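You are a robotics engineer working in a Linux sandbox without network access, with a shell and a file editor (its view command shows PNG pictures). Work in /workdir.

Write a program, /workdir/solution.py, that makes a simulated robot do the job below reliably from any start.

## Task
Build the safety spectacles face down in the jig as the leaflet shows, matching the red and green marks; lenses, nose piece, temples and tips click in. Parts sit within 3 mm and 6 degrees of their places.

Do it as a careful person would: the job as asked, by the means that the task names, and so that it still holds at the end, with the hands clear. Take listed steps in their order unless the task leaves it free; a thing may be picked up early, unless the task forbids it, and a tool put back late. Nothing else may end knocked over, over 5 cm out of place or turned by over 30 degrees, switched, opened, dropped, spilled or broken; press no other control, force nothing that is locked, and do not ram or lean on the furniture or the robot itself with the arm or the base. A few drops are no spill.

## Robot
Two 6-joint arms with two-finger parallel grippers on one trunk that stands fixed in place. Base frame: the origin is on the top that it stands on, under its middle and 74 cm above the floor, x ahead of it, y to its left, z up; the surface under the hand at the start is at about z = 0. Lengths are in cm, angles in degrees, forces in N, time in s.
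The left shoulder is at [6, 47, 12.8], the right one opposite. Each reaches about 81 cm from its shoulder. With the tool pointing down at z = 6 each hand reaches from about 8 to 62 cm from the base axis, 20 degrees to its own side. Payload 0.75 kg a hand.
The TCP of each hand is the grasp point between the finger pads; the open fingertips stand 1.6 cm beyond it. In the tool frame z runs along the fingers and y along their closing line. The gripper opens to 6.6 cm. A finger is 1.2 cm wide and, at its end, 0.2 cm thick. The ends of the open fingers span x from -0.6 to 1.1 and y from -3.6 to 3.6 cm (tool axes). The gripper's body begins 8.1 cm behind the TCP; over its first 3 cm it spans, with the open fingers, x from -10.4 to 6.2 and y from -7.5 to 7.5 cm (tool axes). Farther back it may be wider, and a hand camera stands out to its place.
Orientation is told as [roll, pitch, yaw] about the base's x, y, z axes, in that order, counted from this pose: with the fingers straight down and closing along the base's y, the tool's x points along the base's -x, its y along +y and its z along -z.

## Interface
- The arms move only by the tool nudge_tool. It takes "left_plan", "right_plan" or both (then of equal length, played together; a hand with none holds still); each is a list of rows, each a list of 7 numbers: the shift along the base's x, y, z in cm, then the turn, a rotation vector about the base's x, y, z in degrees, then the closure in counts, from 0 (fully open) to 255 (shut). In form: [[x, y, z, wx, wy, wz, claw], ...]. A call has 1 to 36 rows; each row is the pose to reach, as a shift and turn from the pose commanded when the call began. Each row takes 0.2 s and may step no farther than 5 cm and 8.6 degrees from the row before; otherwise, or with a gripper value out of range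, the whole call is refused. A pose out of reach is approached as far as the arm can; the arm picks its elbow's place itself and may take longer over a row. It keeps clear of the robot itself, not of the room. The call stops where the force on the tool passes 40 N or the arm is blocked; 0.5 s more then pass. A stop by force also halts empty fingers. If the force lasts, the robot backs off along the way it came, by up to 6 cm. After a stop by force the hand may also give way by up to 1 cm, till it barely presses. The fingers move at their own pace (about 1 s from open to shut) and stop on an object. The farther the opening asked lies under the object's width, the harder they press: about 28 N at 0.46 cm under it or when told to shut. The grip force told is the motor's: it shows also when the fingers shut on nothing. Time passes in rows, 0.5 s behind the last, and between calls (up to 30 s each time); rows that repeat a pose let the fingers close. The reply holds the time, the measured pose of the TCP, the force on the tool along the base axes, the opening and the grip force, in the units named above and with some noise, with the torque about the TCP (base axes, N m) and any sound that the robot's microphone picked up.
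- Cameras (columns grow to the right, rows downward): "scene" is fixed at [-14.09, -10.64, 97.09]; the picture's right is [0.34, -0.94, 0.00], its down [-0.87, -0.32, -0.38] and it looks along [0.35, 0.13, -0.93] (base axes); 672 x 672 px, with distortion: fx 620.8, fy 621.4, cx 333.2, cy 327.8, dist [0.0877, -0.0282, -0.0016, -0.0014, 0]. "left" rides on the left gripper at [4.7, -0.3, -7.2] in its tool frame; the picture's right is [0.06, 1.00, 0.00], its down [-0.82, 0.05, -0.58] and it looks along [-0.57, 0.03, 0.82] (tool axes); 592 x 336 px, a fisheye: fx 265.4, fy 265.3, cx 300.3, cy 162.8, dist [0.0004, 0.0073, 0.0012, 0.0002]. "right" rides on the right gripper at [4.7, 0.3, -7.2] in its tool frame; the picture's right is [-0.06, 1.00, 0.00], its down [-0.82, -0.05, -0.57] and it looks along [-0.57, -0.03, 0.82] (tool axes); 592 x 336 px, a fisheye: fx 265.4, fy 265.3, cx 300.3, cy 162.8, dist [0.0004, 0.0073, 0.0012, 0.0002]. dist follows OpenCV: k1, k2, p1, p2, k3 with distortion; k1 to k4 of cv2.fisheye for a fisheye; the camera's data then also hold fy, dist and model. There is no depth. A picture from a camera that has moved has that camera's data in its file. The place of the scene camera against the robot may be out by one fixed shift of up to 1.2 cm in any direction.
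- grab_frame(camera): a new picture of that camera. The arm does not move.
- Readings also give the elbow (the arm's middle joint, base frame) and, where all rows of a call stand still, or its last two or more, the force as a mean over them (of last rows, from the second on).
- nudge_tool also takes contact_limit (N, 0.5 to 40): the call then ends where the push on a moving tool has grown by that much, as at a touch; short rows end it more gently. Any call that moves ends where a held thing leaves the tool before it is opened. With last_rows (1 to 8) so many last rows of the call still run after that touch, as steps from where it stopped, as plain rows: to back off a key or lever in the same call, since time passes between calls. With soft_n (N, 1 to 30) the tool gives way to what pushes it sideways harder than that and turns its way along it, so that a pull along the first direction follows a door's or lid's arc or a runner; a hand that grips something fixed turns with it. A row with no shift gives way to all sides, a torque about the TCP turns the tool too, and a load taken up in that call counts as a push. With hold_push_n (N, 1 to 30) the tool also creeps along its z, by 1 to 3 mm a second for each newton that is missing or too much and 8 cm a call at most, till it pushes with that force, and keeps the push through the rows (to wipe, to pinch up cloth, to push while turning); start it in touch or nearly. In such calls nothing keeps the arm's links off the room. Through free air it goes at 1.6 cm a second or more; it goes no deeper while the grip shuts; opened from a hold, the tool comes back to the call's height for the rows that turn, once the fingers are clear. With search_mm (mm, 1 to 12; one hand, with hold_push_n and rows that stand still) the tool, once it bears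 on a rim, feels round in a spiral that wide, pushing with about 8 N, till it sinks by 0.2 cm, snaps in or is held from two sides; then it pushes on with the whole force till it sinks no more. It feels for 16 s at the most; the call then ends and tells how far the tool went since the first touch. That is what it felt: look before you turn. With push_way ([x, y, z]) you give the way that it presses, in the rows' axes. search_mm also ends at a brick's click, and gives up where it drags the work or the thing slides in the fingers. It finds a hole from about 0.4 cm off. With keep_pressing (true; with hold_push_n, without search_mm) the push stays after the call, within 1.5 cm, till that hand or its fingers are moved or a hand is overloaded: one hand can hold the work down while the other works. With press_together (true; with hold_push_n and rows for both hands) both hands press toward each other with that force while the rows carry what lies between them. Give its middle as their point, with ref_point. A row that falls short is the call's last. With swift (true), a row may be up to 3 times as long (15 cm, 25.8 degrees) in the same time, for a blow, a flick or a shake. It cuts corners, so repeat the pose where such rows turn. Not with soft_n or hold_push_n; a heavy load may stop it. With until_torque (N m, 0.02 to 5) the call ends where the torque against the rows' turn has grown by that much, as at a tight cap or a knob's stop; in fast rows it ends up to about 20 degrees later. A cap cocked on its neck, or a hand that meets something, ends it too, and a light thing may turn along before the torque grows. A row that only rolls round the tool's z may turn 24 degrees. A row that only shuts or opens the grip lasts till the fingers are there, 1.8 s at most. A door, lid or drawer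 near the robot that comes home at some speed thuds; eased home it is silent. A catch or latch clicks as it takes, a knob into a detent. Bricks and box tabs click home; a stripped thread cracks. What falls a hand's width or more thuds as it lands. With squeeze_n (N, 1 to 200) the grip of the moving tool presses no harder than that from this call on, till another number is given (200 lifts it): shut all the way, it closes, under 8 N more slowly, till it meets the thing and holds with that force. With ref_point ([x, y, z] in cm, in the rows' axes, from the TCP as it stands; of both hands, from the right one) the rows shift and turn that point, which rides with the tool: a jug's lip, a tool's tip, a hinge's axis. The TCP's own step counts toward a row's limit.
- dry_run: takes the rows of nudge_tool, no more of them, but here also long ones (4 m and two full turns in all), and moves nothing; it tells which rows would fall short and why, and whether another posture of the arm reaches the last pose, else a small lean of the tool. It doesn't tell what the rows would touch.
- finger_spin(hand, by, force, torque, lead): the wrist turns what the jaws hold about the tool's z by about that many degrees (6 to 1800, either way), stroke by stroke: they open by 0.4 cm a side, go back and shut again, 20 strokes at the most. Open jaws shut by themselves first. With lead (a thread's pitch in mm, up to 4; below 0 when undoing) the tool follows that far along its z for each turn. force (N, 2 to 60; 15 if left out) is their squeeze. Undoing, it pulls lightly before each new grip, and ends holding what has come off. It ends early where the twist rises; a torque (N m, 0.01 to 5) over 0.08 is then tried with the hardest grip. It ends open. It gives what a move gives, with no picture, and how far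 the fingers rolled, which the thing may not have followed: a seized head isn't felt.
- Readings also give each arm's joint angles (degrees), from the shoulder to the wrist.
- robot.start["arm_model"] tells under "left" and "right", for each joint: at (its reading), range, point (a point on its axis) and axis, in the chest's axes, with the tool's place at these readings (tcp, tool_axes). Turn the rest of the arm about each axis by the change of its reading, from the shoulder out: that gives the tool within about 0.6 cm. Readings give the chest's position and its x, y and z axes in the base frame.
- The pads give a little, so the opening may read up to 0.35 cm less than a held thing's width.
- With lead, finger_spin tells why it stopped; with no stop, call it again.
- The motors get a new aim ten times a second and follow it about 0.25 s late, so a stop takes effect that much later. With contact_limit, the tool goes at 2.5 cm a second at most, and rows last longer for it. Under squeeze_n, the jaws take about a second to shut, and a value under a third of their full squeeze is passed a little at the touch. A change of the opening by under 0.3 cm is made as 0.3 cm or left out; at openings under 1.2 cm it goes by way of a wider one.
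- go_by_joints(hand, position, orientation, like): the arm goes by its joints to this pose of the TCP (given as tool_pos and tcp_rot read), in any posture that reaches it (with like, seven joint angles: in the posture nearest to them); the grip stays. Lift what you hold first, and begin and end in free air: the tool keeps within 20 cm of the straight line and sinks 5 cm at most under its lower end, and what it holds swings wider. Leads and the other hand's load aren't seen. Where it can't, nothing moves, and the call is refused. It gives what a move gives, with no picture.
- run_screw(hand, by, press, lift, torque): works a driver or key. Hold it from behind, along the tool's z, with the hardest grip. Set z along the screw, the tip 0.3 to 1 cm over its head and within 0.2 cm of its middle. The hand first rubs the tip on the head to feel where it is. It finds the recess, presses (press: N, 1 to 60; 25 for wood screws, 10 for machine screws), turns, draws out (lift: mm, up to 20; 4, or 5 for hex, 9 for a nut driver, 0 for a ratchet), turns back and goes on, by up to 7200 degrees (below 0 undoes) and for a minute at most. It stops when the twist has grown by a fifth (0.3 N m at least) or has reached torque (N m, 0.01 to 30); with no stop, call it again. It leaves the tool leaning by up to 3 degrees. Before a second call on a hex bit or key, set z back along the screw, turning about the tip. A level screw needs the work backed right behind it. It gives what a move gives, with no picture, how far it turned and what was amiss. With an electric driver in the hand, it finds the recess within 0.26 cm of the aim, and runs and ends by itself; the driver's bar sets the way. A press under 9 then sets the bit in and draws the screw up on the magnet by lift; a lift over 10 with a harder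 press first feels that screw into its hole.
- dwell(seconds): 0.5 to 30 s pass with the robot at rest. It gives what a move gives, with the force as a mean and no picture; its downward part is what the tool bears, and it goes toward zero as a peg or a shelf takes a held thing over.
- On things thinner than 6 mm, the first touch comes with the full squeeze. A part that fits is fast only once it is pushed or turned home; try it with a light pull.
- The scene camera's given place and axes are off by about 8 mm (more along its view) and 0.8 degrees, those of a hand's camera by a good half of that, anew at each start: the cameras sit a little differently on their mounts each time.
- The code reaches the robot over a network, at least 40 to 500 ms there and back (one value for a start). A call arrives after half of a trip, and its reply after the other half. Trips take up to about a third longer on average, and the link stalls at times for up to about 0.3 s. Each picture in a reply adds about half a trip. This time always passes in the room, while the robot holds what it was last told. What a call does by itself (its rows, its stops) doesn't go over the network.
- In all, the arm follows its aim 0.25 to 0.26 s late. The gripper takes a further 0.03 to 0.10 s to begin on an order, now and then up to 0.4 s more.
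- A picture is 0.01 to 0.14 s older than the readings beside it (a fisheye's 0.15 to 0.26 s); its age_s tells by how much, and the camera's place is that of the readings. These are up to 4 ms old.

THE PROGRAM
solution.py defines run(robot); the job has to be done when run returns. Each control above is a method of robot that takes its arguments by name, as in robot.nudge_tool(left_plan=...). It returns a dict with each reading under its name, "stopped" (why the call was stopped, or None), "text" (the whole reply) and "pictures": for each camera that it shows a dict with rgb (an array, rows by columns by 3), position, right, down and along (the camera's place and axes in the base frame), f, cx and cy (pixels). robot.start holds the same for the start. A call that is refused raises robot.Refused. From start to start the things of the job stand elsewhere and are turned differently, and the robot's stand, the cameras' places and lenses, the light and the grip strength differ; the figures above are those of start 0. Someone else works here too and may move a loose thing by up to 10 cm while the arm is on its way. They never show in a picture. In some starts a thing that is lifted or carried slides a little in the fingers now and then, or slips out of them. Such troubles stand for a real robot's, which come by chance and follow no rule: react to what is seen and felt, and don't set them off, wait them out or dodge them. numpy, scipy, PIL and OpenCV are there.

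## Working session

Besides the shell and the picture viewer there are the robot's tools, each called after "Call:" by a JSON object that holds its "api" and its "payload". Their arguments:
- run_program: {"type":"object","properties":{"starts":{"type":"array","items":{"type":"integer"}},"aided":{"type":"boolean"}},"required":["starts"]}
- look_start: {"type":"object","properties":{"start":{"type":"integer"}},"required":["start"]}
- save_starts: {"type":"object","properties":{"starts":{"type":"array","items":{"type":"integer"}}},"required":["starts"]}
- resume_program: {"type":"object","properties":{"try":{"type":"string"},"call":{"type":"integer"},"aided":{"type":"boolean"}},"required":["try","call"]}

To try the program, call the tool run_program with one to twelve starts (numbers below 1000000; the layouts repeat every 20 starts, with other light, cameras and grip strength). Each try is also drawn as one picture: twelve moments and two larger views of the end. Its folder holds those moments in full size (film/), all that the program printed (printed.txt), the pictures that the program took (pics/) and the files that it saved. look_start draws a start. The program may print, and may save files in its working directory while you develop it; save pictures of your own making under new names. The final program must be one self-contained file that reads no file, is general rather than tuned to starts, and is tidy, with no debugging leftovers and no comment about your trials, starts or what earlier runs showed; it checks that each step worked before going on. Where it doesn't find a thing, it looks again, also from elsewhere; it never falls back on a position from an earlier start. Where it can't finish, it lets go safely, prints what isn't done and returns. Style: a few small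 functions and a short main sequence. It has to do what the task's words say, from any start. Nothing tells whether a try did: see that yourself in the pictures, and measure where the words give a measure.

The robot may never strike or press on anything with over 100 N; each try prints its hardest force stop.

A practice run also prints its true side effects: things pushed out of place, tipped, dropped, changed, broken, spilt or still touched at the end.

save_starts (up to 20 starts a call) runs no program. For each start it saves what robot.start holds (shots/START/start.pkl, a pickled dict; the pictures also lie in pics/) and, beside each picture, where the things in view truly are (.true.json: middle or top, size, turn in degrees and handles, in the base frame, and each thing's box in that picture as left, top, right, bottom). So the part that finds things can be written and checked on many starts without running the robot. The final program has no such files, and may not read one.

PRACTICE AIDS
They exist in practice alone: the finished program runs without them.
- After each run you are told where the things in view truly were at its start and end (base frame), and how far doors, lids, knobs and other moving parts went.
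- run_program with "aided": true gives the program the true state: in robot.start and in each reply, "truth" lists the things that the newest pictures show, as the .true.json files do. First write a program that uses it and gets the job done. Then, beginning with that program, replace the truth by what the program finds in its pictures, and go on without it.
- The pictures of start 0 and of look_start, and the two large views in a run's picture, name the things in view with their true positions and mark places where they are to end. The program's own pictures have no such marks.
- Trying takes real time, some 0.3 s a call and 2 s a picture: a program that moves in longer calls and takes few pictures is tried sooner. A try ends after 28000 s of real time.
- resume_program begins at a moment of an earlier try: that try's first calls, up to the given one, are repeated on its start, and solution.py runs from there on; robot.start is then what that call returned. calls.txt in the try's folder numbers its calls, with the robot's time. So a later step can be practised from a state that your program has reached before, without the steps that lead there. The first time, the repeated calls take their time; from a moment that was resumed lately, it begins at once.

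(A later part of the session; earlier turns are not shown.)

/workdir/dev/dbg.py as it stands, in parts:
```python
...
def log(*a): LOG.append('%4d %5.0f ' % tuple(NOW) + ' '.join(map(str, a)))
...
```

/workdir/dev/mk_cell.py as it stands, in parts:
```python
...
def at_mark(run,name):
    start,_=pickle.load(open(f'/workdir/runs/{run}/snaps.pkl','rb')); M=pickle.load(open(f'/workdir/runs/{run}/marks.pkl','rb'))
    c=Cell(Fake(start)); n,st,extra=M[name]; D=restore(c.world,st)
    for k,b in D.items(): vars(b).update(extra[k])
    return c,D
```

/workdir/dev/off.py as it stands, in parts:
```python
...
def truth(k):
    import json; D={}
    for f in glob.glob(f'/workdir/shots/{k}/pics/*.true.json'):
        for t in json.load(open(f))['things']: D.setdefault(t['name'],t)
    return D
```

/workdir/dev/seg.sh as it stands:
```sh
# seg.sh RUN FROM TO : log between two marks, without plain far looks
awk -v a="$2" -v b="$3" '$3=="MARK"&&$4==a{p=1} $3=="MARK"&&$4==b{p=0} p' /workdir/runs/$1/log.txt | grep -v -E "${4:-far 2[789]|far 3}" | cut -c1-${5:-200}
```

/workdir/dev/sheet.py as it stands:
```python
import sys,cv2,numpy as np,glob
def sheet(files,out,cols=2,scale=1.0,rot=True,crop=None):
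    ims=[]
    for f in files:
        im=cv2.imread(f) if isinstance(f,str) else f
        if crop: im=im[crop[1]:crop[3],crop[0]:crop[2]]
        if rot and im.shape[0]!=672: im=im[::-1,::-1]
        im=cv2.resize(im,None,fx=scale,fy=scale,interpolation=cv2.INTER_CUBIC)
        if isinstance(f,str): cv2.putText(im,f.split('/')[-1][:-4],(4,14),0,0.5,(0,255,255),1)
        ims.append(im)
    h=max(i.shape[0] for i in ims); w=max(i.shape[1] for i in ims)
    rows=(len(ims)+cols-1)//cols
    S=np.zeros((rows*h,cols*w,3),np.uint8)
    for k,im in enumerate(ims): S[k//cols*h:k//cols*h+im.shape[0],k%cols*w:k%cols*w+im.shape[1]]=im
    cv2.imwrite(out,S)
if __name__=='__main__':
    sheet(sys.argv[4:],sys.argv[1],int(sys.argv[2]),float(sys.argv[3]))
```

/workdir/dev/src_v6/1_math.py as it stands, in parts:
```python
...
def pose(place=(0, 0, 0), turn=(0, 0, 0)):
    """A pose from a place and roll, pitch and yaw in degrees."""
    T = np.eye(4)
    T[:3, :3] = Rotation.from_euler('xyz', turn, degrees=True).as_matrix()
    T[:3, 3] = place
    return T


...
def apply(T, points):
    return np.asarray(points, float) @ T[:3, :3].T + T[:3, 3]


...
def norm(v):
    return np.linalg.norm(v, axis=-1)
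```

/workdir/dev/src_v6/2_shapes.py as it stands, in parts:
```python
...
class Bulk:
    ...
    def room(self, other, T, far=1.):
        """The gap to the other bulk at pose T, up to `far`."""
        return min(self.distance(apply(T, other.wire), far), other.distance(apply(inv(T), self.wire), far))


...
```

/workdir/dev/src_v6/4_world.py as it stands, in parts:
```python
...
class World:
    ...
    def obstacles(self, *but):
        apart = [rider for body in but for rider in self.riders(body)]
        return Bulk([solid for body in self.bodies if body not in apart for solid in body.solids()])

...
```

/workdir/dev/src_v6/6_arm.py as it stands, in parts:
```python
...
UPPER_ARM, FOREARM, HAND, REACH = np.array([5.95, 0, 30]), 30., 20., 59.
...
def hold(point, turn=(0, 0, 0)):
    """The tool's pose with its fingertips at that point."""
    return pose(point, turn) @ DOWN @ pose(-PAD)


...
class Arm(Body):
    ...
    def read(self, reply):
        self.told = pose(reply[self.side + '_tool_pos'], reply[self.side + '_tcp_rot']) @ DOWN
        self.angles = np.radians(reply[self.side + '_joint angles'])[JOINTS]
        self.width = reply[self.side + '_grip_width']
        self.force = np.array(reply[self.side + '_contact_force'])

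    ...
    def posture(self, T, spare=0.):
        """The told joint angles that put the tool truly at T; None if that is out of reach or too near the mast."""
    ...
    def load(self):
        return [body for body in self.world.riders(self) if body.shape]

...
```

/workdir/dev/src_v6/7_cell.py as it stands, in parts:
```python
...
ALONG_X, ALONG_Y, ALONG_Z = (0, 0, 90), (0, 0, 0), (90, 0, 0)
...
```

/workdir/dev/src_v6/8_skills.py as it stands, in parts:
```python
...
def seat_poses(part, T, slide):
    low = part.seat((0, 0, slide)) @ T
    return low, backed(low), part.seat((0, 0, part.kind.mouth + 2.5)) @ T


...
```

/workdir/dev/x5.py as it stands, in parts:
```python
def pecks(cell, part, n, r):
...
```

```bash
cd /workdir; sh dev/seg.sh 033_start58 redtem0 greshi0 'look|face|sink' 230 | head -70
```

```text
 448   790 MARK redtem0
 465   836    go True 6 [ 0.03 -0.04  0.04 -0.01  0.05  0.09] [ 3.  4. -1.]
 470   841   take redtem [  4.07 -24.76   0.84   1.32   0.66   1.07] (err [ 0.17 -0.08 -0.04] tilt 0 yaw -90.0 z 9.8) inhand [-0.    0.05  0.04  0.84  1.02  0.95] grip right direct w0.88 open 2.3 [ -0.    0.2   3.1   0.  -35.   90
 514   911   hover redtem [-0.08 -0.05  1.05  0.68 -0.31  0.3 ] (err [ 0.08 -0.02 -0.01] tilt 1 yaw -91.0 z 10.0)
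 519   933    search ['the right tool went since the first touch: [-0.03, 0.35, -0.1]']
 519   933   plug r w0.77 redtem [ 0.18  0.6   0.66  2.6  -0.78 -0.95] (err [-0.01 -0.35  0.1 ] tilt 10 yaw -93.0 z 9.6)
 526   939   hover TROUBLE it has turned in the fingers
 526   939 TROUBLE red temple it has turned in the fingers
 526   939 END redtem False [  0.13  -1.09   3.88 -19.8   -0.47  -1.25] (err [-0.03  0.02 -0.01] tilt 20 yaw -93.0 z 12.5) frame [-0.03 -0.07  0.05  0.02  0.09  0.35] (err [-0.42  0.09 -0.04] tilt 0 yaw -89.0 z 3.6)
 527   943   recover redtem [  0.25  -1.16   4.16 -19.9   -0.72  -1.64] (err [ 0.07 -0.14  0.06] tilt 19 yaw -93.0 z 12.7)
 527   943 MARK redtem1
 542   979   set_down redtem [ -4.82 -53.29  -2.67 -88.46   0.23 -77.81] (err [0.18 0.03 0.56] tilt 90 yaw -8.0 z 0.2)
 542   979 END redtem False [ -4.82 -53.29  -2.67 -88.46   0.23 -77.81] (err [0.18 0.03 0.56] tilt 90 yaw -8.0 z 0.2) frame [-0.03 -0.06  0.05  0.02  0.09  0.33] (err [-0.42  0.09 -0.03] tilt 0 yaw -89.0 z 3.6)
 542   979 MARK redtem2
 555  1023   recognise (array([ 22.26, -44.21,   0.2 ,  90.34,  25.14, 103.23]), '1.20') redtem [ -4.83 -53.27  -2.67 -88.36   0.22 -77.84] (err [0.18 0.04 0.57] tilt 90 yaw -8.0 z 0.2)
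 555  1023   examine True redtem [ -4.79 -53.43  -3.12 -88.36  -7.03 -77.54] (err [ 0.2  -0.07  0.11] tilt 90 yaw -8.0 z 0.2) [ 22.19 -44.12   1.  ]
 565  1046    go True 2 [-0.01 -0.02  0.09 -0.1  -0.25  0.12] [2. 0. 6.]
 570  1051   take redtem [ -4.74 -53.26   0.39 -87.35  -1.36 -78.68] (err [ 0.19 -0.03  0.12] tilt 90 yaw 141.0 z 3.8) inhand [ 0.14  0.04  0.    0.86 -1.31 -0.4 ] grip right direct w0.88 open 1.6 [ -0.   -0.2   3.6  -0.  -45.   9
 577  1071    go False 4 [ 0.07 -0.18  0.13 -0.05  0.22  0.04] [ 2.  5. -2.]
 583  1088   hover TROUBLE it has turned in the fingers
 583  1088 TROUBLE red temple it has turned in the fingers
 583  1088 END redtem False [ 0.41 -0.01  3.72 -2.15 -0.25  0.65] (err [0.12 0.01 0.06] tilt 3 yaw -89.0 z 12.6) frame [-0.02 -0.07  0.05  0.03  0.11  0.47] (err [-0.42  0.06 -0.04] tilt 0 yaw -89.0 z 3.6)
 584  1092   recover redtem [ 0.42 -0.01  3.81 -2.05 -0.25  0.75] (err [0.13 0.01 0.05] tilt 3 yaw -89.0 z 12.7)
 584  1092 MARK redtem3
 606  1148   set_down redtem [-11.04 -16.71  -3.11 -90.29   0.75 127.37] (err [ 0.04 -0.07  0.01] tilt 90 yaw -164.0 z 0.2)
 606  1148 END redtem False [-11.04 -16.71  -3.11 -90.29   0.75 127.37] (err [ 0.04 -0.07  0.01] tilt 90 yaw -164.0 z 0.2) frame [-0.02 -0.07  0.05  0.03  0.11  0.47] (err [-0.43  0.06 -0.04] tilt 0 yaw -89.0 z 3.6)
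 606  1148 MARK redtem4
 620  1201   recognise (array([ 15.68,  -7.67,   0.29, -88.65, -15.9 , 127.11]), '1.17') redtem [-11.07 -16.7   -3.11 -90.26   0.78 127.25] (err [ 0.03 -0.07  0.03] tilt 90 yaw -164.0 z 0.2)
 620  1201   examine True redtem [-10.99 -16.72  -3.1   88.55  15.62 -53.75] (err [ 0.07 -0.05  0.2 ] tilt 90 yaw -164.0 z 0.2) [15.63 -7.66  1.  ]
 632  1230    go True 5 [-0.03 -0.   -0.04  0.08  0.2   0.02] [-1.  5. -4.]
 637  1236   take TROUBLE the fingers missed it
 637  1236 TROUBLE red temple the fingers missed it
 637  1236 END redtem False [-11.07 -16.79  -3.   -88.01  -6.55 127.2 ] (err [ 0.04 -0.28  0.35] tilt 90 yaw -169.0 z 0.2) frame [-0.01 -0.08  0.05  0.02  0.13  0.56] (err [-0.44  0.05 -0.04] tilt 0 yaw -89.0 z 3.6)
 637  1236   recover redtem [-11.07 -16.79  -3.   -88.01  -6.55 127.2 ] (err [ 0.04 -0.28  0.35] tilt 90 yaw -169.0 z 0.2)
 637  1236 MARK redtem5
 648  1250    go False 5 [ 0.14 -0.16 -0.09  0.36 -0.53  0.31] [-1. -7.  7.]
 653  1255   take redtem [-10.76 -16.9    0.45 -87.28  -1.31 121.2 ] (err [ 0.01 -0.09  0.28] tilt 90 yaw -58.0 z 3.8) inhand [ 0.27  0.04 -0.05  0.57 -1.68  1.1 ] grip right direct w0.88 open 1.6 [  0.   -0.1   3.5  -0.  -45.   9
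 662  1293   hover TROUBLE it has turned in the fingers
 662  1293 TROUBLE red temple it has turned in the fingers
 662  1293 END redtem False [ 0.21 -0.08  2.76 -2.99  0.76 -0.08] (err [ 0.01  0.03 -0.  ] tilt 3 yaw -90.0 z 11.7) frame [-0.01 -0.08  0.05  0.02  0.14  0.61] (err [-0.44  0.04 -0.03] tilt 0 yaw -89.0 z 3.6)
 663  1296   recover redtem [ 0.22 -0.08  2.72 -2.99  0.76 -0.08] (err [0.01 0.03 0.06] tilt 3 yaw -90.0 z 11.6)
 663  1296 MARK redtem6
 681  1340   set_down redtem [-17.18 -29.01  -3.1  -89.63   0.47 130.2 ] (err [ 0.08 -0.1   0.11] tilt 90 yaw -160.0 z 0.2)
 681  1340 END redtem False [-17.18 -29.01  -3.1  -89.63   0.47 130.2 ] (err [ 0.08 -0.1   0.11] tilt 90 yaw -160.0 z 0.2) frame [-0.01 -0.08  0.05  0.02  0.15  0.61] (err [-0.44  0.04 -0.04] tilt 0 yaw -89.0 z 3.6)
 681  1340 MARK redtem7
 694  1387   recognise (array([  9.77, -20.17,   0.42,  90.8 ,  19.75, -49.5 ]), '1.16') redtem [-17.19 -29.02  -3.07 -89.61   0.39 130.18] (err [ 0.07 -0.11  0.13] tilt 90 yaw -160.0 z 0.2)
 694  1387   examine True redtem [-17.14 -28.98  -3.    90.26  16.92 -49.6 ] (err [ 0.12 -0.08  0.14] tilt 90 yaw -160.0 z 0.2) [  9.67 -20.08   1.  ]
 703  1410    go False 2 [ 0.01 -0.05 -0.07  0.03 -0.17  0.16] [ 0. -6. 16.]
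 708  1418   take TROUBLE the fingers missed it
 708  1418 TROUBLE red temple the fingers missed it
 708  1418 END redtem False [-17.19 -29.03  -3.09 -87.32 -18.24 129.95] (err [ 0.2  -0.46  0.33] tilt 90 yaw -162.0 z 0.2) frame [-0.01 -0.08  0.05  0.02  0.15  0.61] (err [-0.44  0.05 -0.04] tilt 0 yaw -89.0 z 3.6)
 708  1418   recover redtem [-17.19 -29.03  -3.09 -87.32 -18.24 129.95] (err [ 0.2  -0.46  0.33] tilt 90 yaw -162.0 z 0.2)
```

```bash
cd /workdir; export OMP_NUM_THREADS=1; python - <<'E'
import glob,pickle,numpy as np,re
np.set_printoptions(precision=1,suppress=True,linewidth=220)
for d in sorted(glob.glob('/workdir/runs/034_*')):
    P=pickle.load(open(d+'/pecks.pkl','rb'))
    for part in ('nospie','gretem','redtem'):
        Q=[p for p in P if p['part']==part and len(p['rows'])]
        if not Q: continue
        print(d[-2:],part,Q[0]['pinch'],' '.join('%s%.0f'%('+' if p['ok'] else '.',np.degrees(np.arccos(-p['tool'][2]))) for p in Q), '| steps', ' '.join('%d'%len(p['rows']) for p in Q), '| Fz', ' '.join('%.0f'%p['rows'][-1,5] for p in Q))
E
cat dev/mk_cell.py
```

```text
43 nospie 1.52 +12 +12 .13 +12 .13 +12 .11 +12 .14 .12 | steps 7 6 7 6 4 4 1 9 1 3 | Fz 4 8 4 2 8 6 10 7 10 9
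43 gretem 0.39 +36 +35 +37 .37 .37 .37 +37 +37 .37 +37 +44 +45 +45 +45 | steps 6 7 7 5 6 5 6 8 6 7 8 7 7 7 | Fz 1 3 3 10 8 10 2 2 11 2 2 1 2 4
43 redtem 0.88 +35 +35 .34 +33 .34 .33 .34 .35 +34 .35 .35 +33 +35 +35 | steps 8 8 4 4 6 7 9 8 6 6 6 8 9 5 | Fz 1 1 9 2 6 8 9 7 2 8 10 1 3 2
46 nospie 1.52 .9 +10 +10 .11 .10 .9 +8 +8 .7 .7 | steps 3 7 7 2 5 4 6 7 5 3 | Fz 8 3 2 7 12 8 2 5 10 8
46 gretem 0.39 +36 +35 .35 +36 +35 .36 +35 +35 .36 +36 +35 .35 .36 +35 | steps 5 7 5 7 5 6 7 6 5 5 7 6 6 6 | Fz 3 2 9 2 2 9 2 3 8 2 3 9 8 2
46 redtem 0.88 +35 .35 .36 .35 +35 .35 .34 .35 .36 +35 .36 .36 .36 .36 | steps 8 5 7 6 8 5 6 4 5 6 5 8 5 7 | Fz 2 7 12 12 4 8 10 8 8 3 9 10 9 10
52 nospie 1.52 +24 .25 +25 .25 .24 .26 .26 .26 +25 +25 | steps 4 4 7 3 6 4 4 7 6 7 | Fz 2 10 4 9 8 12 9 12 2 1
52 gretem 0.88 +34 .36 +33 .33 .34 .32 +33 +31 +30 .34 +33 .32 +31 .31 | steps 7 5 8 8 6 7 7 8 8 5 6 5 8 5 | Fz 2 9 2 10 8 8 2 3 2 8 2 8 1 10
52 redtem 0.88 +39 .40 .40 .40 .40 +40 +38 +37 +38 .37 .37 +38 .38 .37 | steps 7 5 6 6 8 10 7 8 10 9 6 7 8 8 | Fz 1 8 8 7 5 3 2 2 2 10 7 2 8 8
56 nospie 1.52 +14 .20 .21 +21 +28 .30 .29 +30 .22 .21 | steps 10 6 5 8 6 4 5 5 4 5 | Fz 10 10 7 3 4 10 7 4 10 8
56 gretem 0.39 +35 .34 .35 +34 +34 .34 +35 +34 .35 .35 .35 .35 .35 +34 | steps 7 6 5 7 8 6 7 6 4 6 8 7 5 7 | Fz 2 9 8 1 1 7 1 2 7 8 4 8 9 2
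56 redtem 0.88 +35 +34 .35 .35 .34 .36 .36 +34 .36 +34 +36 | steps 7 7 8 4 3 7 7 4 5 9 1 | Fz 2 2 10 8 8 10 10 2 10 2 1
57 nospie 1.52 +11 .11 +11 .11 +11 .14 .14 .14 +12 .11 | steps 9 3 6 4 6 4 5 2 6 4 | Fz 7 10 4 7 4 8 11 9 2 8
57 gretem 0.39 .37 .36 +36 .37 .37 .36 .36 +36 .36 +36 .36 .36 +36 .36 | steps 7 7 7 5 7 3 8 5 5 7 6 4 5 6 | Fz 5 9 2 7 10 8 10 1 8 1 10 7 1 10
57 redtem 0.88 +35 .35 +35 .36 .36 +35 .35 +36 +35 .36 +36 .36 .36 .36 | steps 4 4 7 5 8 5 3 3 7 6 6 5 2 3 | Fz 0 8 2 8 1 1 9 2 2 9 3 10 8 7
58 nospie 1.52 .5 .5 .5 .6 .5 .6 .6 +12 .5 .6 | steps 6 3 5 3 2 3 2 8 7 2 | Fz 12 10 11 8 8 11 9 10 8 9
58 gretem 0.39 .36 .35 .36 +35 .41 .33 .33 .33 +33 +33 +33 .34 +36 +36 | steps 8 5 6 8 7 5 4 8 9 7 9 9 8 7 | Fz 12 13 8 2 9 8 7 8 1 0 1 9 2 3
58 redtem 0.88 +36 .35 .36 +35 +36 +36 .36 +35 .36 .36 +35 .36 +36 .36 | steps 9 6 9 8 6 9 5 8 7 8 7 8 8 5 | Fz 2 10 8 3 3 1 9 2 9 8 2 8 2 8
exec(open('/workdir/dev/off.py').read())
def at_mark(run,name):
    start,_=pickle.load(open(f'/workdir/runs/{run}/snaps.pkl','rb')); M=pickle.load(open(f'/workdir/runs/{run}/marks.pkl','rb'))
    c=Cell(Fake(start)); n,st,extra=M[name]; D=restore(c.world,st)
    for k,b in D.items(): vars(b).update(extra[k])
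    return c,D
```

```bash
cd /workdir; export OMP_NUM_THREADS=1 OPENBLAS_NUM_THREADS=1; cat dev/off.py | head -20; cat > /tmp/t.py <<'E'
exec(open('/workdir/dev/mk_cell.py').read())
c,D=at_mark('033_start58','redtem3'); p=D['red temple']
obs=c.world.obstacles(*c.hands)
for hand in c.hands:
  for name,org in (('Y',pose((0,0,3.6))),('X',pose((0,0,3.4),ALONG_X))):
    for yaw in (0,180):
      for pitch in (-25,-30,-35,-40,-45,-50):
        T=pose(turn=(0,0,yaw))@org@hold((0,0,0),(0,pitch,0))@pose((0,0,.35))
        out=[]
        for P in seat_poses(p,T,.25):
            q=hand.posture(P,-5); out.append(None if q is None else np.degrees(q).round())
        ok=[hand.posture(P,1) is not None for P in seat_poses(p,T,.25)]
        if any(o is not None for o in out): print(hand.side[0],name,yaw,pitch,ok,out[0],out[1],'room %.1f'%min(obs.room(hand.housing,P,3) for P in seat_poses(p,T,.25)), 'span %.1f'%norm(apply(seat_poses(p,T,.25)[0],(0,0,-HAND))-hand.shoulder))
E
python /tmp/t.py
```

```text
import glob,sys,pickle,os
sys.path.insert(0,'/workdir/dev')
for f in sorted(glob.glob('/workdir/src/*.py')): exec(compile(open(f).read(),f,'exec'))
exec(open('/workdir/dev/dbg.py').read())
from sheet import sheet
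class Fake:
    def __init__(s,start): s.start=start
def overlay(w,view,camera,s=2,bodies=None):
    im=cv2.resize(np.ascontiguousarray(np.asarray(view.pic['rgb'])[...,::-1]),None,fx=s,fy=s,interpolation=cv2.INTER_CUBIC)
    for b in bodies or w.bodies:
        g=b.solids() and w.sight(view,camera,b)
        if not g: continue
        miss,clear=view.locate(g[1],g[2],g[3],2)
        for p,m,c in zip(g[1],miss,clear): cv2.circle(im,tuple(np.round(((p+.5)*s-.5)*16).astype(int).tolist()),13,(255,0,255) if c>0 and abs(m)<1 else (0,255,255),-1,cv2.LINE_AA,4)
    return im
def snaps(run):
    start,S=pickle.load(open(f'/workdir/runs/{run}/snaps.pkl','rb'))
    for s in S: s[0]['rgb']=cv2.imdecode(s[0]['rgb'],1)
    return start,S
def shot(k): return pickle.load(open(f'/workdir/shots/{k}/start.pkl','rb'))
l Y 0 -25 [True, True, True] [ 73.  14. 103. -29.  57.  89.] [ 75.  11. 100. -28.  63.  87.] room 3.0 span 42.1
l Y 0 -30 [True, True, True] [ 76.  14. 105. -35.  56.  95.] [ 77.  11. 102. -34.  62.  93.] room 3.0 span 41.4
l Y 0 -35 [True, True, True] [ 78.  15. 107. -42.  57. 101.] [ 80.  11. 104. -40.  62.  99.] room 3.0 span 40.8
l Y 0 -40 [True, True, True] [ 80.  15. 108. -48.  57. 108.] [ 82.  12. 106. -46.  63. 104.] room 3.0 span 40.2
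l Y 0 -45 [True, True, True] [ 82.  16. 109. -54.  59. 114.] [ 85.  13. 108. -51.  64. 110.] room 2.0 span 39.6
l Y 0 -50 [True, True, True] [ 84.  17. 111. -60.  61. 119.] [ 87.  14. 109. -57.  66. 116.] room 1.9 span 39.2
l Y 180 -25 [True, True, True] [  53.   28.   81.   19.   85. -130.] [  52.   27.   75.   19.   92. -128.] room 3.0 span 49.7
l Y 180 -30 [True, True, True] [  51.   31.   78.   22.   89. -131.] [  50.   30.   72.   22.   96. -129.] room 3.0 span 50.5
l Y 180 -35 [True, True, True] [  50.   33.   76.   25.   93. -132.] [  49.   33.   69.   25.  100. -130.] room 3.0 span 51.2
l Y 180 -40 [True, True, True] [  48.   36.   73.   28.   97. -133.] [  47.   36.   66.   29.  104. -131.] room 3.0 span 51.9
l Y 180 -45 [True, True, True] [  47.   39.   71.   31.  101. -133.] [  46.   39.   63.   32.  107. -131.] room 3.0 span 52.6
l Y 180 -50 [True, True, True] [  46.   42.   68.   35.  105. -133.] [  45.   43.   60.   35.  111. -130.] room 2.6 span 53.2
l X 0 -25 [True, True, True] [ 67.  35.  70. -10.  97. 159.] [ 67.  35.  62. -11. 104. 158.] room 3.0 span 52.7
l X 0 -30 [True, True, True] [ 67.  38.  65. -12. 103. 159.] [ 68.  40.  56. -12. 111. 157.] room 2.8 span 54.0
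l X 0 -35 [True, False, True] [ 68.  42.  60. -14. 109. 158.] [ 69.  45.  49. -15. 117. 157.] room 2.4 span 55.2
l X 0 -40 [True, False, False] [ 69.  47.  54. -16. 115. 158.] [ 69.  50.  41. -17. 124. 155.] room 2.0 span 56.4
l X 0 -45 [False, False, False] [ 69.  51.  48. -18. 121. 157.] [ 70.  57.  31. -20. 132. 153.] room 0.9 span 57.4
l X 0 -50 [False, False, False] [ 70.  56.  42. -21. 127. 155.] None room -0.5 span 58.4
l X 180 -25 [True, True, True] [ 55.   8. 113.  21.  39. -47.] [ 54.   3. 111.  19.  45. -45.] room 3.0 span 38.1
l X 180 -30 [True, True, True] [ 54.   6. 117.  29.  34. -56.] [ 53.   1. 116.  26.  40. -53.] room 3.0 span 36.5
l X 180 -35 [True, True, True] [ 52.   5. 121.  40.  31. -67.] [ 51.  -0. 120.  35.  36. -62.] room 3.0 span 35.0
l X 180 -40 [True, True, True] [ 51.   5. 124.  54.  28. -81.] [ 49.  -1. 124.  46.  34. -74.] room 3.0 span 33.5
l X 180 -45 [True, True, True] [ 49.   5. 127.  69.  28. -97.] [ 47.  -2. 127.  59.  32. -88.] room 3.0 span 32.1
l X 180 -50 [True, True, True] [  47.    5.  130.   83.   30. -112.] [  45.   -2.  131.   73.   33. -102.] room 3.0 span 30.8
r Y 0 -25 [False, False, False] [ 77.  52.  38. -23.  85.  79.] [ 78.  52.  30. -23.  92.  77.] room 3.0 span 58.9
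r Y 0 -30 [False, False, False] [ 79.  51.  42. -28.  82.  82.] [ 80.  50.  36. -28.  88.  80.] room 3.0 span 58.4
r Y 0 -35 [True, False, False] [ 81.  50.  45. -34.  80.  86.] [ 82.  49.  41. -33.  86.  83.] room 3.0 span 57.9
r Y 0 -40 [True, False, False] [ 82.  50.  48. -39.  79.  89.] [ 84.  48.  44. -39.  84.  87.] room 3.0 span 57.5
r Y 0 -45 [True, True, True] [ 84.  50.  50. -44.  78.  93.] [ 85.  48.  47. -44.  83.  91.] room 2.0 span 57.1
r Y 0 -50 [True, True, True] [ 85.  50.  52. -50.  78.  96.] [ 87.  48.  50. -49.  82.  94.] room 1.9 span 56.8
r X 0 -25 [True, True, True] [ 66.  36.  67.  14.  54. -29.] [ 65.  32.  66.  13.  58. -29.] room 3.0 span 53.5
r X 0 -30 [True, True, True] [ 65.  34.  73.  18.  46. -34.] [ 64.  29.  74.  18.  50. -33.] room 2.8 span 51.8
r X 0 -35 [True, True, True] [ 64.  31.  79.  25.  39. -40.] [ 64.  27.  80.  23.  43. -38.] room 2.4 span 50.2
r X 0 -40 [True, True, True] [ 64.  30.  84.  33.  33. -48.] [ 63.  25.  86.  31.  36. -46.] room 2.0 span 48.6
r X 0 -45 [True, True, True] [ 63.  29.  89.  46.  28. -61.] [ 62.  23.  91.  43.  31. -58.] room 0.9 span 47.2
r X 0 -50 [True, True, True] [ 62.  28.  93.  62.  24. -77.] [ 61.  22.  96.  58.  27. -73.] room -0.5 span 45.8
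```

```bash
cd /workdir; export OMP_NUM_THREADS=1 OPENBLAS_NUM_THREADS=1; python - <<'E'
import glob,pickle,numpy as np
from scipy.optimize import minimize
np.set_printoptions(precision=3,suppress=True,linewidth=220)
R={}
for d in sorted(glob.glob('/workdir/runs/034_*')):
    for p in pickle.load(open(d+'/pecks.pkl','rb')):
        if not len(p['rows']): continue
        key=p['part'][-3:]+('' if p['part']=='nospie' else str(p['pinch']))
        s=1 if p['side']=='right' else -1
        if d.endswith('58') and p['part']=='nospie': continue
        aim=(p['b'][:2] if p['k']%2 else p['aside'])
        R.setdefault(key,[]).append([*(aim*(1,s)),*(p['aside']*(1,s)),p['ok']]); 
R['tem']=R['tem0.39']+R['tem0.88']
for k,v in R.items():
    v=np.array(v,float)
    for name,X in (('aim',v[:,:2]),('aside',v[:,2:4])):
        def nll(q):
            p=np.clip(1/(1+np.exp(-q[4]))*np.exp(-.5*(((X-q[:2])/np.exp(q[2:4]))**2).sum(1)),1e-4,1-1e-4); return -(v[:,4]*np.log(p)+(1-v[:,4])*np.log(1-p)).sum()
        r=minimize(nll,[0,0,-2,-2,1]); print(k,name,len(v),'rate %.2f'%v[:,4].mean(),'centre',r.x[:2],'+-',np.sqrt(np.diag(r.hess_inv))[:2],'sd',np.exp(r.x[2:4]),'peak %.2f'%(1/(1+np.exp(-r.x[4]))))
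E
```

```text
pie aim 50 rate 0.42 centre [-0.018 -0.061] +- [0.02  0.035] sd [0.091 0.112] peak 0.97
pie aside 50 rate 0.42 centre [-0.009 -0.06 ] +- [0.023 0.033] sd [0.093 0.116] peak 0.87
tem0.39 aim 70 rate 0.50 centre [-0.042 -0.058] +- [0.018 0.016] sd [0.117 0.096] peak 1.00
tem0.39 aside 70 rate 0.50 centre [-0.033 -0.055] +- [0.016 0.019] sd [0.109 0.105] peak 0.99
tem0.88 aim 95 rate 0.43 centre [-0.057 -0.02 ] +- [0.016 0.024] sd [0.094 0.1  ] peak 1.00
tem0.88 aside 95 rate 0.43 centre [-0.041 -0.012] +- [0.012 0.016] sd [0.082 0.101] peak 1.00
tem aim 165 rate 0.46 centre [-0.054 -0.038] +- [0.011 0.012] sd [0.103 0.1  ] peak 0.98
tem aside 165 rate 0.46 centre [-0.042 -0.031] +- [0.01  0.013] sd [0.095 0.105] peak 0.96
```

```bash
cd /workdir; for d in runs/02[6-9]_* runs/03[0-3]_*; do awk '$3=="take"{for(i=1;i<=NF;i++) if($i=="grip"){g=substr($(i+1),1,1) $(i+3)}} $3=="hover"{h++} $3=="END"{ if(h>0 && $4~/tip|shi|len/) print substr($4,4), g, ($5=="True"?"+":"-") h; h=0}' $d/log.txt; done | sort | uniq -c | awk '{k=$2" "$3; s[k]=s[k]" "$4"x"$1} END{for(k in s) print k, s[k]}' | sort
```

```text
len lw3.89  +1x58 +2x10 +3x2 +4x3 +5x2 +6x1 +7x1 +8x1 -1x1 -8x11
len rw3.89  +1x2
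shi lw4.02  +1x3
shi rw0.78  +1x1
shi rw4.02  +1x50 +2x6 +3x2 -1x1
tip lw0.61  +2x1
tip lw1.01  +1x1 +2x2 +4x1 -3x1 -8x2
tip rw0.61  +1x5 +2x1 +5x1
tip rw1.01  +1x30 +2x8 +3x3 +4x1 +5x1 +7x3 -1x6awk: fatal: cannot open file `runs/026_start0/log.txt' for reading: No such file or directory
awk: fatal: cannot open file `runs/026_start2/log.txt' for reading: No such file or directory
awk: fatal: cannot open file `runs/027_start0/log.txt' for reading: No such file or directory
awk: fatal: cannot open file `runs/027_start2/log.txt' for reading: No such file or directory
awk: fatal: cannot open file `runs/028_start0/log.txt' for reading: No such file or directory
awk: fatal: cannot open file `runs/028_start2/log.txt' for reading: No such file or directory
```

```bash
cd /workdir; ls runs/033_start45; python - <<'E'
import glob,pickle,numpy as np
for d in sorted(glob.glob('/workdir/runs/03[0-3]_*')):
    try: H=pickle.load(open(d+'/truth.pkl','rb'))
    except Exception as e: continue
    T={}
    for n,tr in H:
        for t in tr: T[t['name']]=t
    fy=[t for k,t in T.items() if 'frame' in k]
    print(d[-11:],' '.join('%s:%.0f/%s/%.1f'%(k.split()[-1][:3],t['yaw'],t.get('tilt'),t['centre'][2]) for k,t in sorted(T.items(),key=lambda x:x[0].split()[-1]) if any(w in k for w in('shield','frame','tip','temple'))))
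print(list(T))
E
```

```text
calls.pkl
calls.txt
film
film.png
log.txt
marks.pkl
pics
printed.txt
snaps.pkl
solution.py
trace.pkl
truth.pkl
/030_start0 fro:-89/0/3.6 shi:-91/3/5.9 tem:-89/0/8.9 tem:-89/0/8.9 tip:-90/3/4.0
/030_start1 fro:-91/0/3.6 shi:-87/3/5.9 tem:-90/0/8.9 tem:-87/0/8.9 tip:-90/3/4.0
030_start10 fro:-90/0/3.6 shi:-92/2/5.9 tem:-89/0/8.9 tem:-90/0/8.9 tip:-90/0/15.5
030_start12 fro:-90/0/3.6 shi:-90/0/3.2 tem:-90/0/6.2 tem:-90/0/6.2 tip:-90/3/4.0
030_start13 fro:-90/0/3.6 shi:-89/2/5.9 tem:-87/0/8.9 tem:-88/0/8.9 tip:-89/0/15.4
030_start15 fro:-84/9/3.9 shi:-90/0/3.2 tem:-84/9/9.1 tem:-83/9/9.0 tip:-90/3/4.0
030_start19 fro:-90/0/3.6 shi:-91/2/5.9 tem:-90/0/8.9 tem:-89/0/8.9 tip:-89/0/15.4
/030_start3 fro:-90/0/3.6 shi:-90/0/3.2 tem:-90/0/6.2 tem:-90/0/6.2 tip:-90/3/4.0
/030_start4 fro:-90/0/3.6 shi:-90/0/3.2 tem:-90/0/6.2 tem:-90/0/6.2 tip:-90/3/4.0
/030_start6 fro:-94/9/3.9 shi:-90/0/3.2 tem:-90/0/6.2 tem:-90/0/6.2 tip:-90/3/4.0
/030_start7 fro:-90/0/3.6 shi:-90/0/3.2 tem:-90/0/6.2 tem:-90/0/6.2 tip:-90/3/4.0
/030_start9 fro:-89/0/3.6 shi:-89/3/5.9 tem:-89/0/8.9 tem:-89/0/8.9 tip:-90/0/15.4
031_start21 fro:-68/94/4.4 shi:-68/94/2.2 tem:-67/94/5.4 tem:-68/94/0.8 tip:-143/92/0.3
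031_start22 fro:-90/0/3.6 shi:-89/2/5.9 tem:-87/0/8.9 tem:-87/0/8.9 tip:-89/0/15.4
031_start23 fro:-89/0/3.6 shi:-88/3/5.9 tem:-91/0/8.9 tem:-88/0/8.9 tip:-88/0/15.4
031_start24 fro:-89/0/3.6 shi:-90/0/3.2 tem:-89/0/8.9 tem:-83/107/1.9 tip:-75/92/0.3
031_start25 fro:-90/0/3.6 shi:61/90/0.3 tem:-90/0/8.9 tem:-91/0/8.9 tip:-90/0/15.4
031_start26 fro:-91/0/3.6 shi:-92/2/5.9 tem:-91/0/8.9 tem:-89/0/8.9 tip:-92/0/15.4
031_start27 fro:-90/0/3.6 shi:-89/3/5.9 tem:-91/0/8.9 tem:-88/0/8.9 tip:-91/0/15.4
031_start28 fro:-90/0/3.6 shi:-90/2/5.9 tem:-95/90/0.2 tem:-90/0/8.9 tip:-90/3/4.0
031_start32 fro:-90/0/3.6 shi:-90/2/5.9 tem:-90/7/6.2 tem:-90/0/8.9 tip:-90/3/4.0
031_start35 fro:-91/0/3.6 shi:-90/2/5.9 tem:-174/90/1.9 tem:-89/0/8.9 tip:-90/3/4.0
031_start39 fro:-89/0/3.6 shi:-90/0/3.2 tem:-88/0/8.9 tem:5/90/0.2 tip:-86/0/15.4
031_start40 fro:-90/0/3.6 shi:-91/3/5.9 tem:146/90/1.9 tem:-90/0/8.9 tip:-90/3/4.0
032_start41 fro:-90/0/3.6 shi:-89/2/5.9 tem:-88/0/8.9 tem:-88/0/8.9 tip:-89/0/15.4
032_start43 fro:-90/0/3.6 shi:-87/3/5.9 tem:-89/0/8.9 tem:-87/0/8.9 tip:-90/0/15.4
032_start45 fro:-91/0/3.6 shi:-91/3/5.9 tem:-37/90/0.2 tem:-91/0/8.9 tip:-90/3/4.0
032_start46 fro:-90/0/3.6 shi:-90/0/3.2 tem:-90/0/6.2 tem:-90/0/6.2 tip:-90/3/4.0
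032_start47 fro:-90/0/3.6 shi:-90/3/5.9 tem:-91/0/8.9 tem:-89/0/8.9 tip:-90/0/15.4
032_start48 fro:-89/0/3.6 shi:-90/80/0.8 tem:-89/0/8.9 tem:-90/0/8.9 tip:-91/0/15.4
032_start51 fro:-89/0/3.6 shi:-88/2/5.9 tem:-89/0/8.9 tem:-87/0/8.9 tip:-90/0/15.4
032_start52 fro:-90/0/3.6 shi:-90/0/3.2 tem:-91/0/8.9 tem:167/90/0.2 tip:-90/1/15.4
032_start54 fro:-91/0/3.6 shi:-93/2/5.9 tem:-88/0/8.9 tem:-89/0/8.9 tip:-89/0/15.5
032_start56 fro:-89/0/3.6 shi:-89/3/5.9 tem:-89/0/8.9 tem:-89/0/8.9 tip:-90/0/15.4
032_start57 fro:-95/3/4.0 shi:-99/3/6.7 tem:-3/73/1.8 tem:-94/3/9.6 tip:-90/3/4.0
032_start58 fro:-90/0/3.6 shi:-88/3/5.9 tem:-91/0/8.9 tem:-88/0/8.9 tip:-93/0/15.4
033_start45 fro:-90/0/3.6 shi:-90/3/5.9 tem:-90/0/8.9 tem:-90/0/8.9 tip:-91/0/15.4
033_start46 fro:-89/0/3.6 shi:-90/3/5.9 tem:-90/0/8.9 tem:-90/0/8.9 tip:-90/0/15.4
033_start47 fro:-89/0/3.6 shi:-88/3/5.9 tem:-89/0/8.9 tem:-88/0/8.9 tip:-89/0/15.4
033_start48 fro:-90/0/3.6 shi:-90/3/5.9 tem:-89/0/8.9 tem:-90/0/8.9 tip:-91/0/15.4
033_start52 fro:-90/0/3.6 shi:-90/3/5.9 tem:-90/0/8.9 tem:-90/0/8.9 tip:-90/0/15.4
033_start56 fro:-90/0/3.6 shi:-90/2/5.9 tem:-90/0/8.9 tem:-88/0/8.9 tip:-91/0/15.4
033_start57 fro:-90/0/3.6 shi:-90/3/5.9 tem:-90/0/8.9 tem:-90/0/8.9 tip:-90/0/15.4
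033_start58 fro:-89/0/3.6 shi:-87/2/5.9 tem:-162/90/0.2 tem:-85/0/8.9 tip:-90/3/4.0
['frame front', 'side shield', 'red-dot lens', 'red-band temple', 'ear tip', 'green-dot lens', 'green-band temple', 'nose piece', 'leaflet', 'steel test ball']
```

```bash
cd /workdir; python - <<'E'
import glob,pickle,numpy as np
np.set_printoptions(precision=2,suppress=True,linewidth=220)
for d in sorted(glob.glob('/workdir/runs/034_*')):
    for p in pickle.load(open(d+'/pecks.pkl','rb')):
        if p['part']=='nospie' and len(p['rows']) and p['rows'][-1,2]<.58: print(d[-2:],p['k'],int(p['ok']),'b',p['b'][:3],'z',p['rows'][:,2],'F',p['rows'][:,5].round(0),'xy',p['rows'][-1,:2])
E
sed -n '/def nose_shape/,/^def /p' src/2_shapes.py; sed -n '/def frame_shape/,/^def /p' src/2_shapes.py; sed -n '/def temple_shape/,/^def /p' src/2_shapes.py
```

```text
43 0 1 b [-0.02  0.13  0.76] z [0.59 0.32 0.32 0.32 0.31 0.3  0.23] F [1. 1. 0. 0. 0. 1. 4.] xy [0.07 0.06]
43 1 1 b [ 0.05 -0.03  0.8 ] z [0.63 0.58 0.55 0.52 0.42 0.23] F [2. 2. 2. 4. 2. 8.] xy [ 0.06 -0.01]
43 2 0 b [ 0.06 -0.13  0.66] z [0.62 0.62 0.62 0.62 0.62 0.53 0.51] F [1. 4. 1. 4. 4. 2. 4.] xy [0.13 0.08]
43 3 1 b [ 0.07 -0.09  0.78] z [0.78 0.76 0.76 0.39 0.26 0.24] F [1. 0. 3. 3. 2. 2.] xy [ 0.03 -0.02]
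43 5 1 b [-0.17 -0.15  0.62] z [0.56 0.54 0.42 0.13] F [1. 2. 2. 6.] xy [-0.11 -0.1 ]
43 7 1 b [-0.01  0.03  0.78] z [0.72 0.67 0.55 0.44 0.42 0.4  0.37 0.34 0.18] F [1. 2. 2. 2. 2. 1. 2. 2. 7.] xy [-0.01  0.12]
46 1 1 b [-0.09 -0.09  0.81] z [0.72 0.64 0.6  0.46 0.35 0.27 0.24] F [2. 1. 3. 2. 2. 3. 3.] xy [-0.05 -0.05]
46 2 1 b [ 0.07 -0.09  0.78] z [0.7  0.65 0.63 0.55 0.41 0.33 0.24] F [2. 2. 2. 2. 3. 2. 2.] xy [ 0.04 -0.02]
46 6 1 b [-0.04  0.08  0.75] z [0.6  0.58 0.53 0.43 0.36 0.23] F [2. 1. 2. 2. 2. 2.] xy [-0.04  0.03]
46 7 1 b [-0.08 -0.11  0.76] z [0.71 0.56 0.5  0.41 0.33 0.27 0.22] F [3. 2. 4. 3. 3. 3. 5.] xy [-0.1  -0.03]
52 0 1 b [0.03 0.06 0.79] z [0.61 0.49 0.39 0.22] F [1. 2. 2. 2.] xy [0.01 0.02]
52 2 1 b [-0.01  0.05  0.78] z [0.71 0.66 0.59 0.45 0.38 0.29 0.2 ] F [2. 2. 2. 2. 1. 2. 4.] xy [-0.03  0.  ]
52 4 0 b [-0.05  0.04  0.74] z [0.68 0.66 0.67 0.64 0.6  0.51] F [1. 2. 2. 2. 3. 8.] xy [ 0.02 -0.01]
52 8 1 b [0.12 0.17 0.77] z [0.72 0.63 0.6  0.38 0.3  0.22] F [0. 1. 2. 2. 2. 2.] xy [0.07 0.07]
52 9 1 b [-0.    0.04  0.72] z [0.61 0.52 0.47 0.46 0.37 0.3  0.2 ] F [1. 2. 2. 2. 1. 2. 1.] xy [-0.    0.03]
56 0 1 b [ 0.04 -0.    0.98] z [0.84 0.8  0.77 0.73 0.67 0.55 0.53 0.37 0.33 0.27] F [ 1.  1.  1.  2.  2.  1.  3.  5.  3. 10.] xy [0.02 0.01]
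56 1 0 b [-0.13  0.01  1.05] z [0.94 0.87 0.72 0.56 0.51 0.48] F [ 2.  1.  2.  2.  2. 10.] xy [-0.09  0.03]
56 3 1 b [0.06 0.01 0.76] z [0.71 0.68 0.58 0.51 0.46 0.28 0.25 0.22] F [2. 1. 1. 2. 2. 2. 1. 3.] xy [0.04 0.03]
56 4 1 b [-0.06  0.04  0.69] z [0.69 0.69 0.7  0.52 0.42 0.11] F [2. 4. 6. 2. 2. 4.] xy [ 0.   -0.28]
56 7 1 b [0.03 0.08 0.73] z [0.59 0.54 0.5  0.42 0.22] F [5. 4. 2. 2. 4.] xy [0.02 0.07]
56 9 0 b [ 0.11 -0.13  0.66] z [0.6  0.59 0.57 0.55 0.51] F [3. 4. 3. 7. 8.] xy [ 0.13 -0.17]
57 0 1 b [-0.01 -0.01  0.7 ] z [0.52 0.48 0.47 0.48 0.47 0.48 0.39 0.3  0.19] F [4. 2. 2. 1. 2. 1. 2. 2. 7.] xy [ 0.05 -0.06]
57 2 1 b [-0.07  0.07  0.7 ] z [0.56 0.54 0.51 0.49 0.29 0.19] F [2. 0. 2. 5. 2. 4.] xy [ 0.03 -0.  ]
57 3 0 b [-0.06  0.19  0.78] z [0.69 0.68 0.58 0.55] F [2. 2. 3. 7.] xy [0.02 0.03]
57 4 1 b [0.03 0.06 0.77] z [0.6  0.37 0.33 0.32 0.3  0.23] F [1. 1. 0. 2. 2. 4.] xy [ 0.13 -0.16]
57 6 0 b [ 0.14 -0.14  0.79] z [0.65 0.57 0.57 0.57 0.57] F [ 2.  7.  5.  7. 11.] xy [ 0.18 -0.17]
57 8 1 b [-0.11 -0.    0.79] z [0.75 0.62 0.6  0.54 0.42 0.24] F [2. 2. 2. 6. 2. 2.] xy [-0.11 -0.03]
58 0 0 b [-0.04 -0.02  0.75] z [0.67 0.65 0.63 0.54 0.51 0.49] F [ 1.  2.  1.  2.  5. 12.] xy [0.   0.06]
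58 7 1 b [ 0.02 -0.03  0.78] z [0.61 0.58 0.53 0.35 0.34 0.32 0.3  0.23] F [ 2.  1.  1.  3.  3.  3.  5. 10.] xy [0.02 0.09]
def nose_shape():
    """About the middle of the block's underside, with the peg below it."""
    prong = plate([(0, -.05), (0, .9), (-1.09, 1.33), (-1.92, .81), (-1.85, -.07)], .18)
    prong = apply(pose((-.54, .57, 0), (0, 0, -19)), prong)
    return Shape([('grey', slab(.57, .76, (0, .9)), .1), ('grey', slab(.26, .26, (-.52, 0)), .1),
                  ('grey', prong, .1), ('grey', prong * [1, -1, 1], .1)])


def temple_shape(colour):
def frame_shape():
    solids = [('blue', slab(.63, .9, (0, .59), (BRIDGE_X, 0)), .15), ('hole', slab(.3, .3, (.3, .592), (BRIDGE_X, 0)), .1)]
    for colour, side in SIDES.items():
        socket = (SOCKET_X, SOCKET_Y * side)
        solids += [('blue', slab(.78, .595, (0, 1.095), socket), .15), ('hole', slab(.37, .2, (.5, 1.097), socket), .1),
                   (colour, disc(.19, (1.09, 1.105), (1.58, SOCKET_Y * side)), .1),
                   ('blue', slab(.68, .2, (0, .5), (SOCKET_X, 6.5 * side)), 0)]
        rim = np.array([prism(outline(LENS_RADII + out, (0, RIM_Y * side), side), (z,)) for out, z in RIM_PROFILE])
        solids += [('blue', np.vstack([rim[:, k - 1], rim[:, k]]), .3) for k in range(len(LENS_RADII))]
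    return Shape(solids)


def lens_shape(colour):
def temple_shape(colour):
    return Shape([('pin', slab(.3, .15, (0, .8)), .1), ('blue', slab(.425, .195, (.8, 4.43)), .2),
                  (colour, slab(.45, .2, (4.43, 5.63)), .15),
                  ('blue', np.vstack([slab(.43, .195, (5.63,)), slab(.265, .15, (9.6,))]), .2),
                  ('blue', slab(.25, .14, (9.6, 11.2)), .15),
                  ('finger', slab(.27, .16, (11.08, 11.22)), 0)])  # its end may shine or not


def shield_shape():
```

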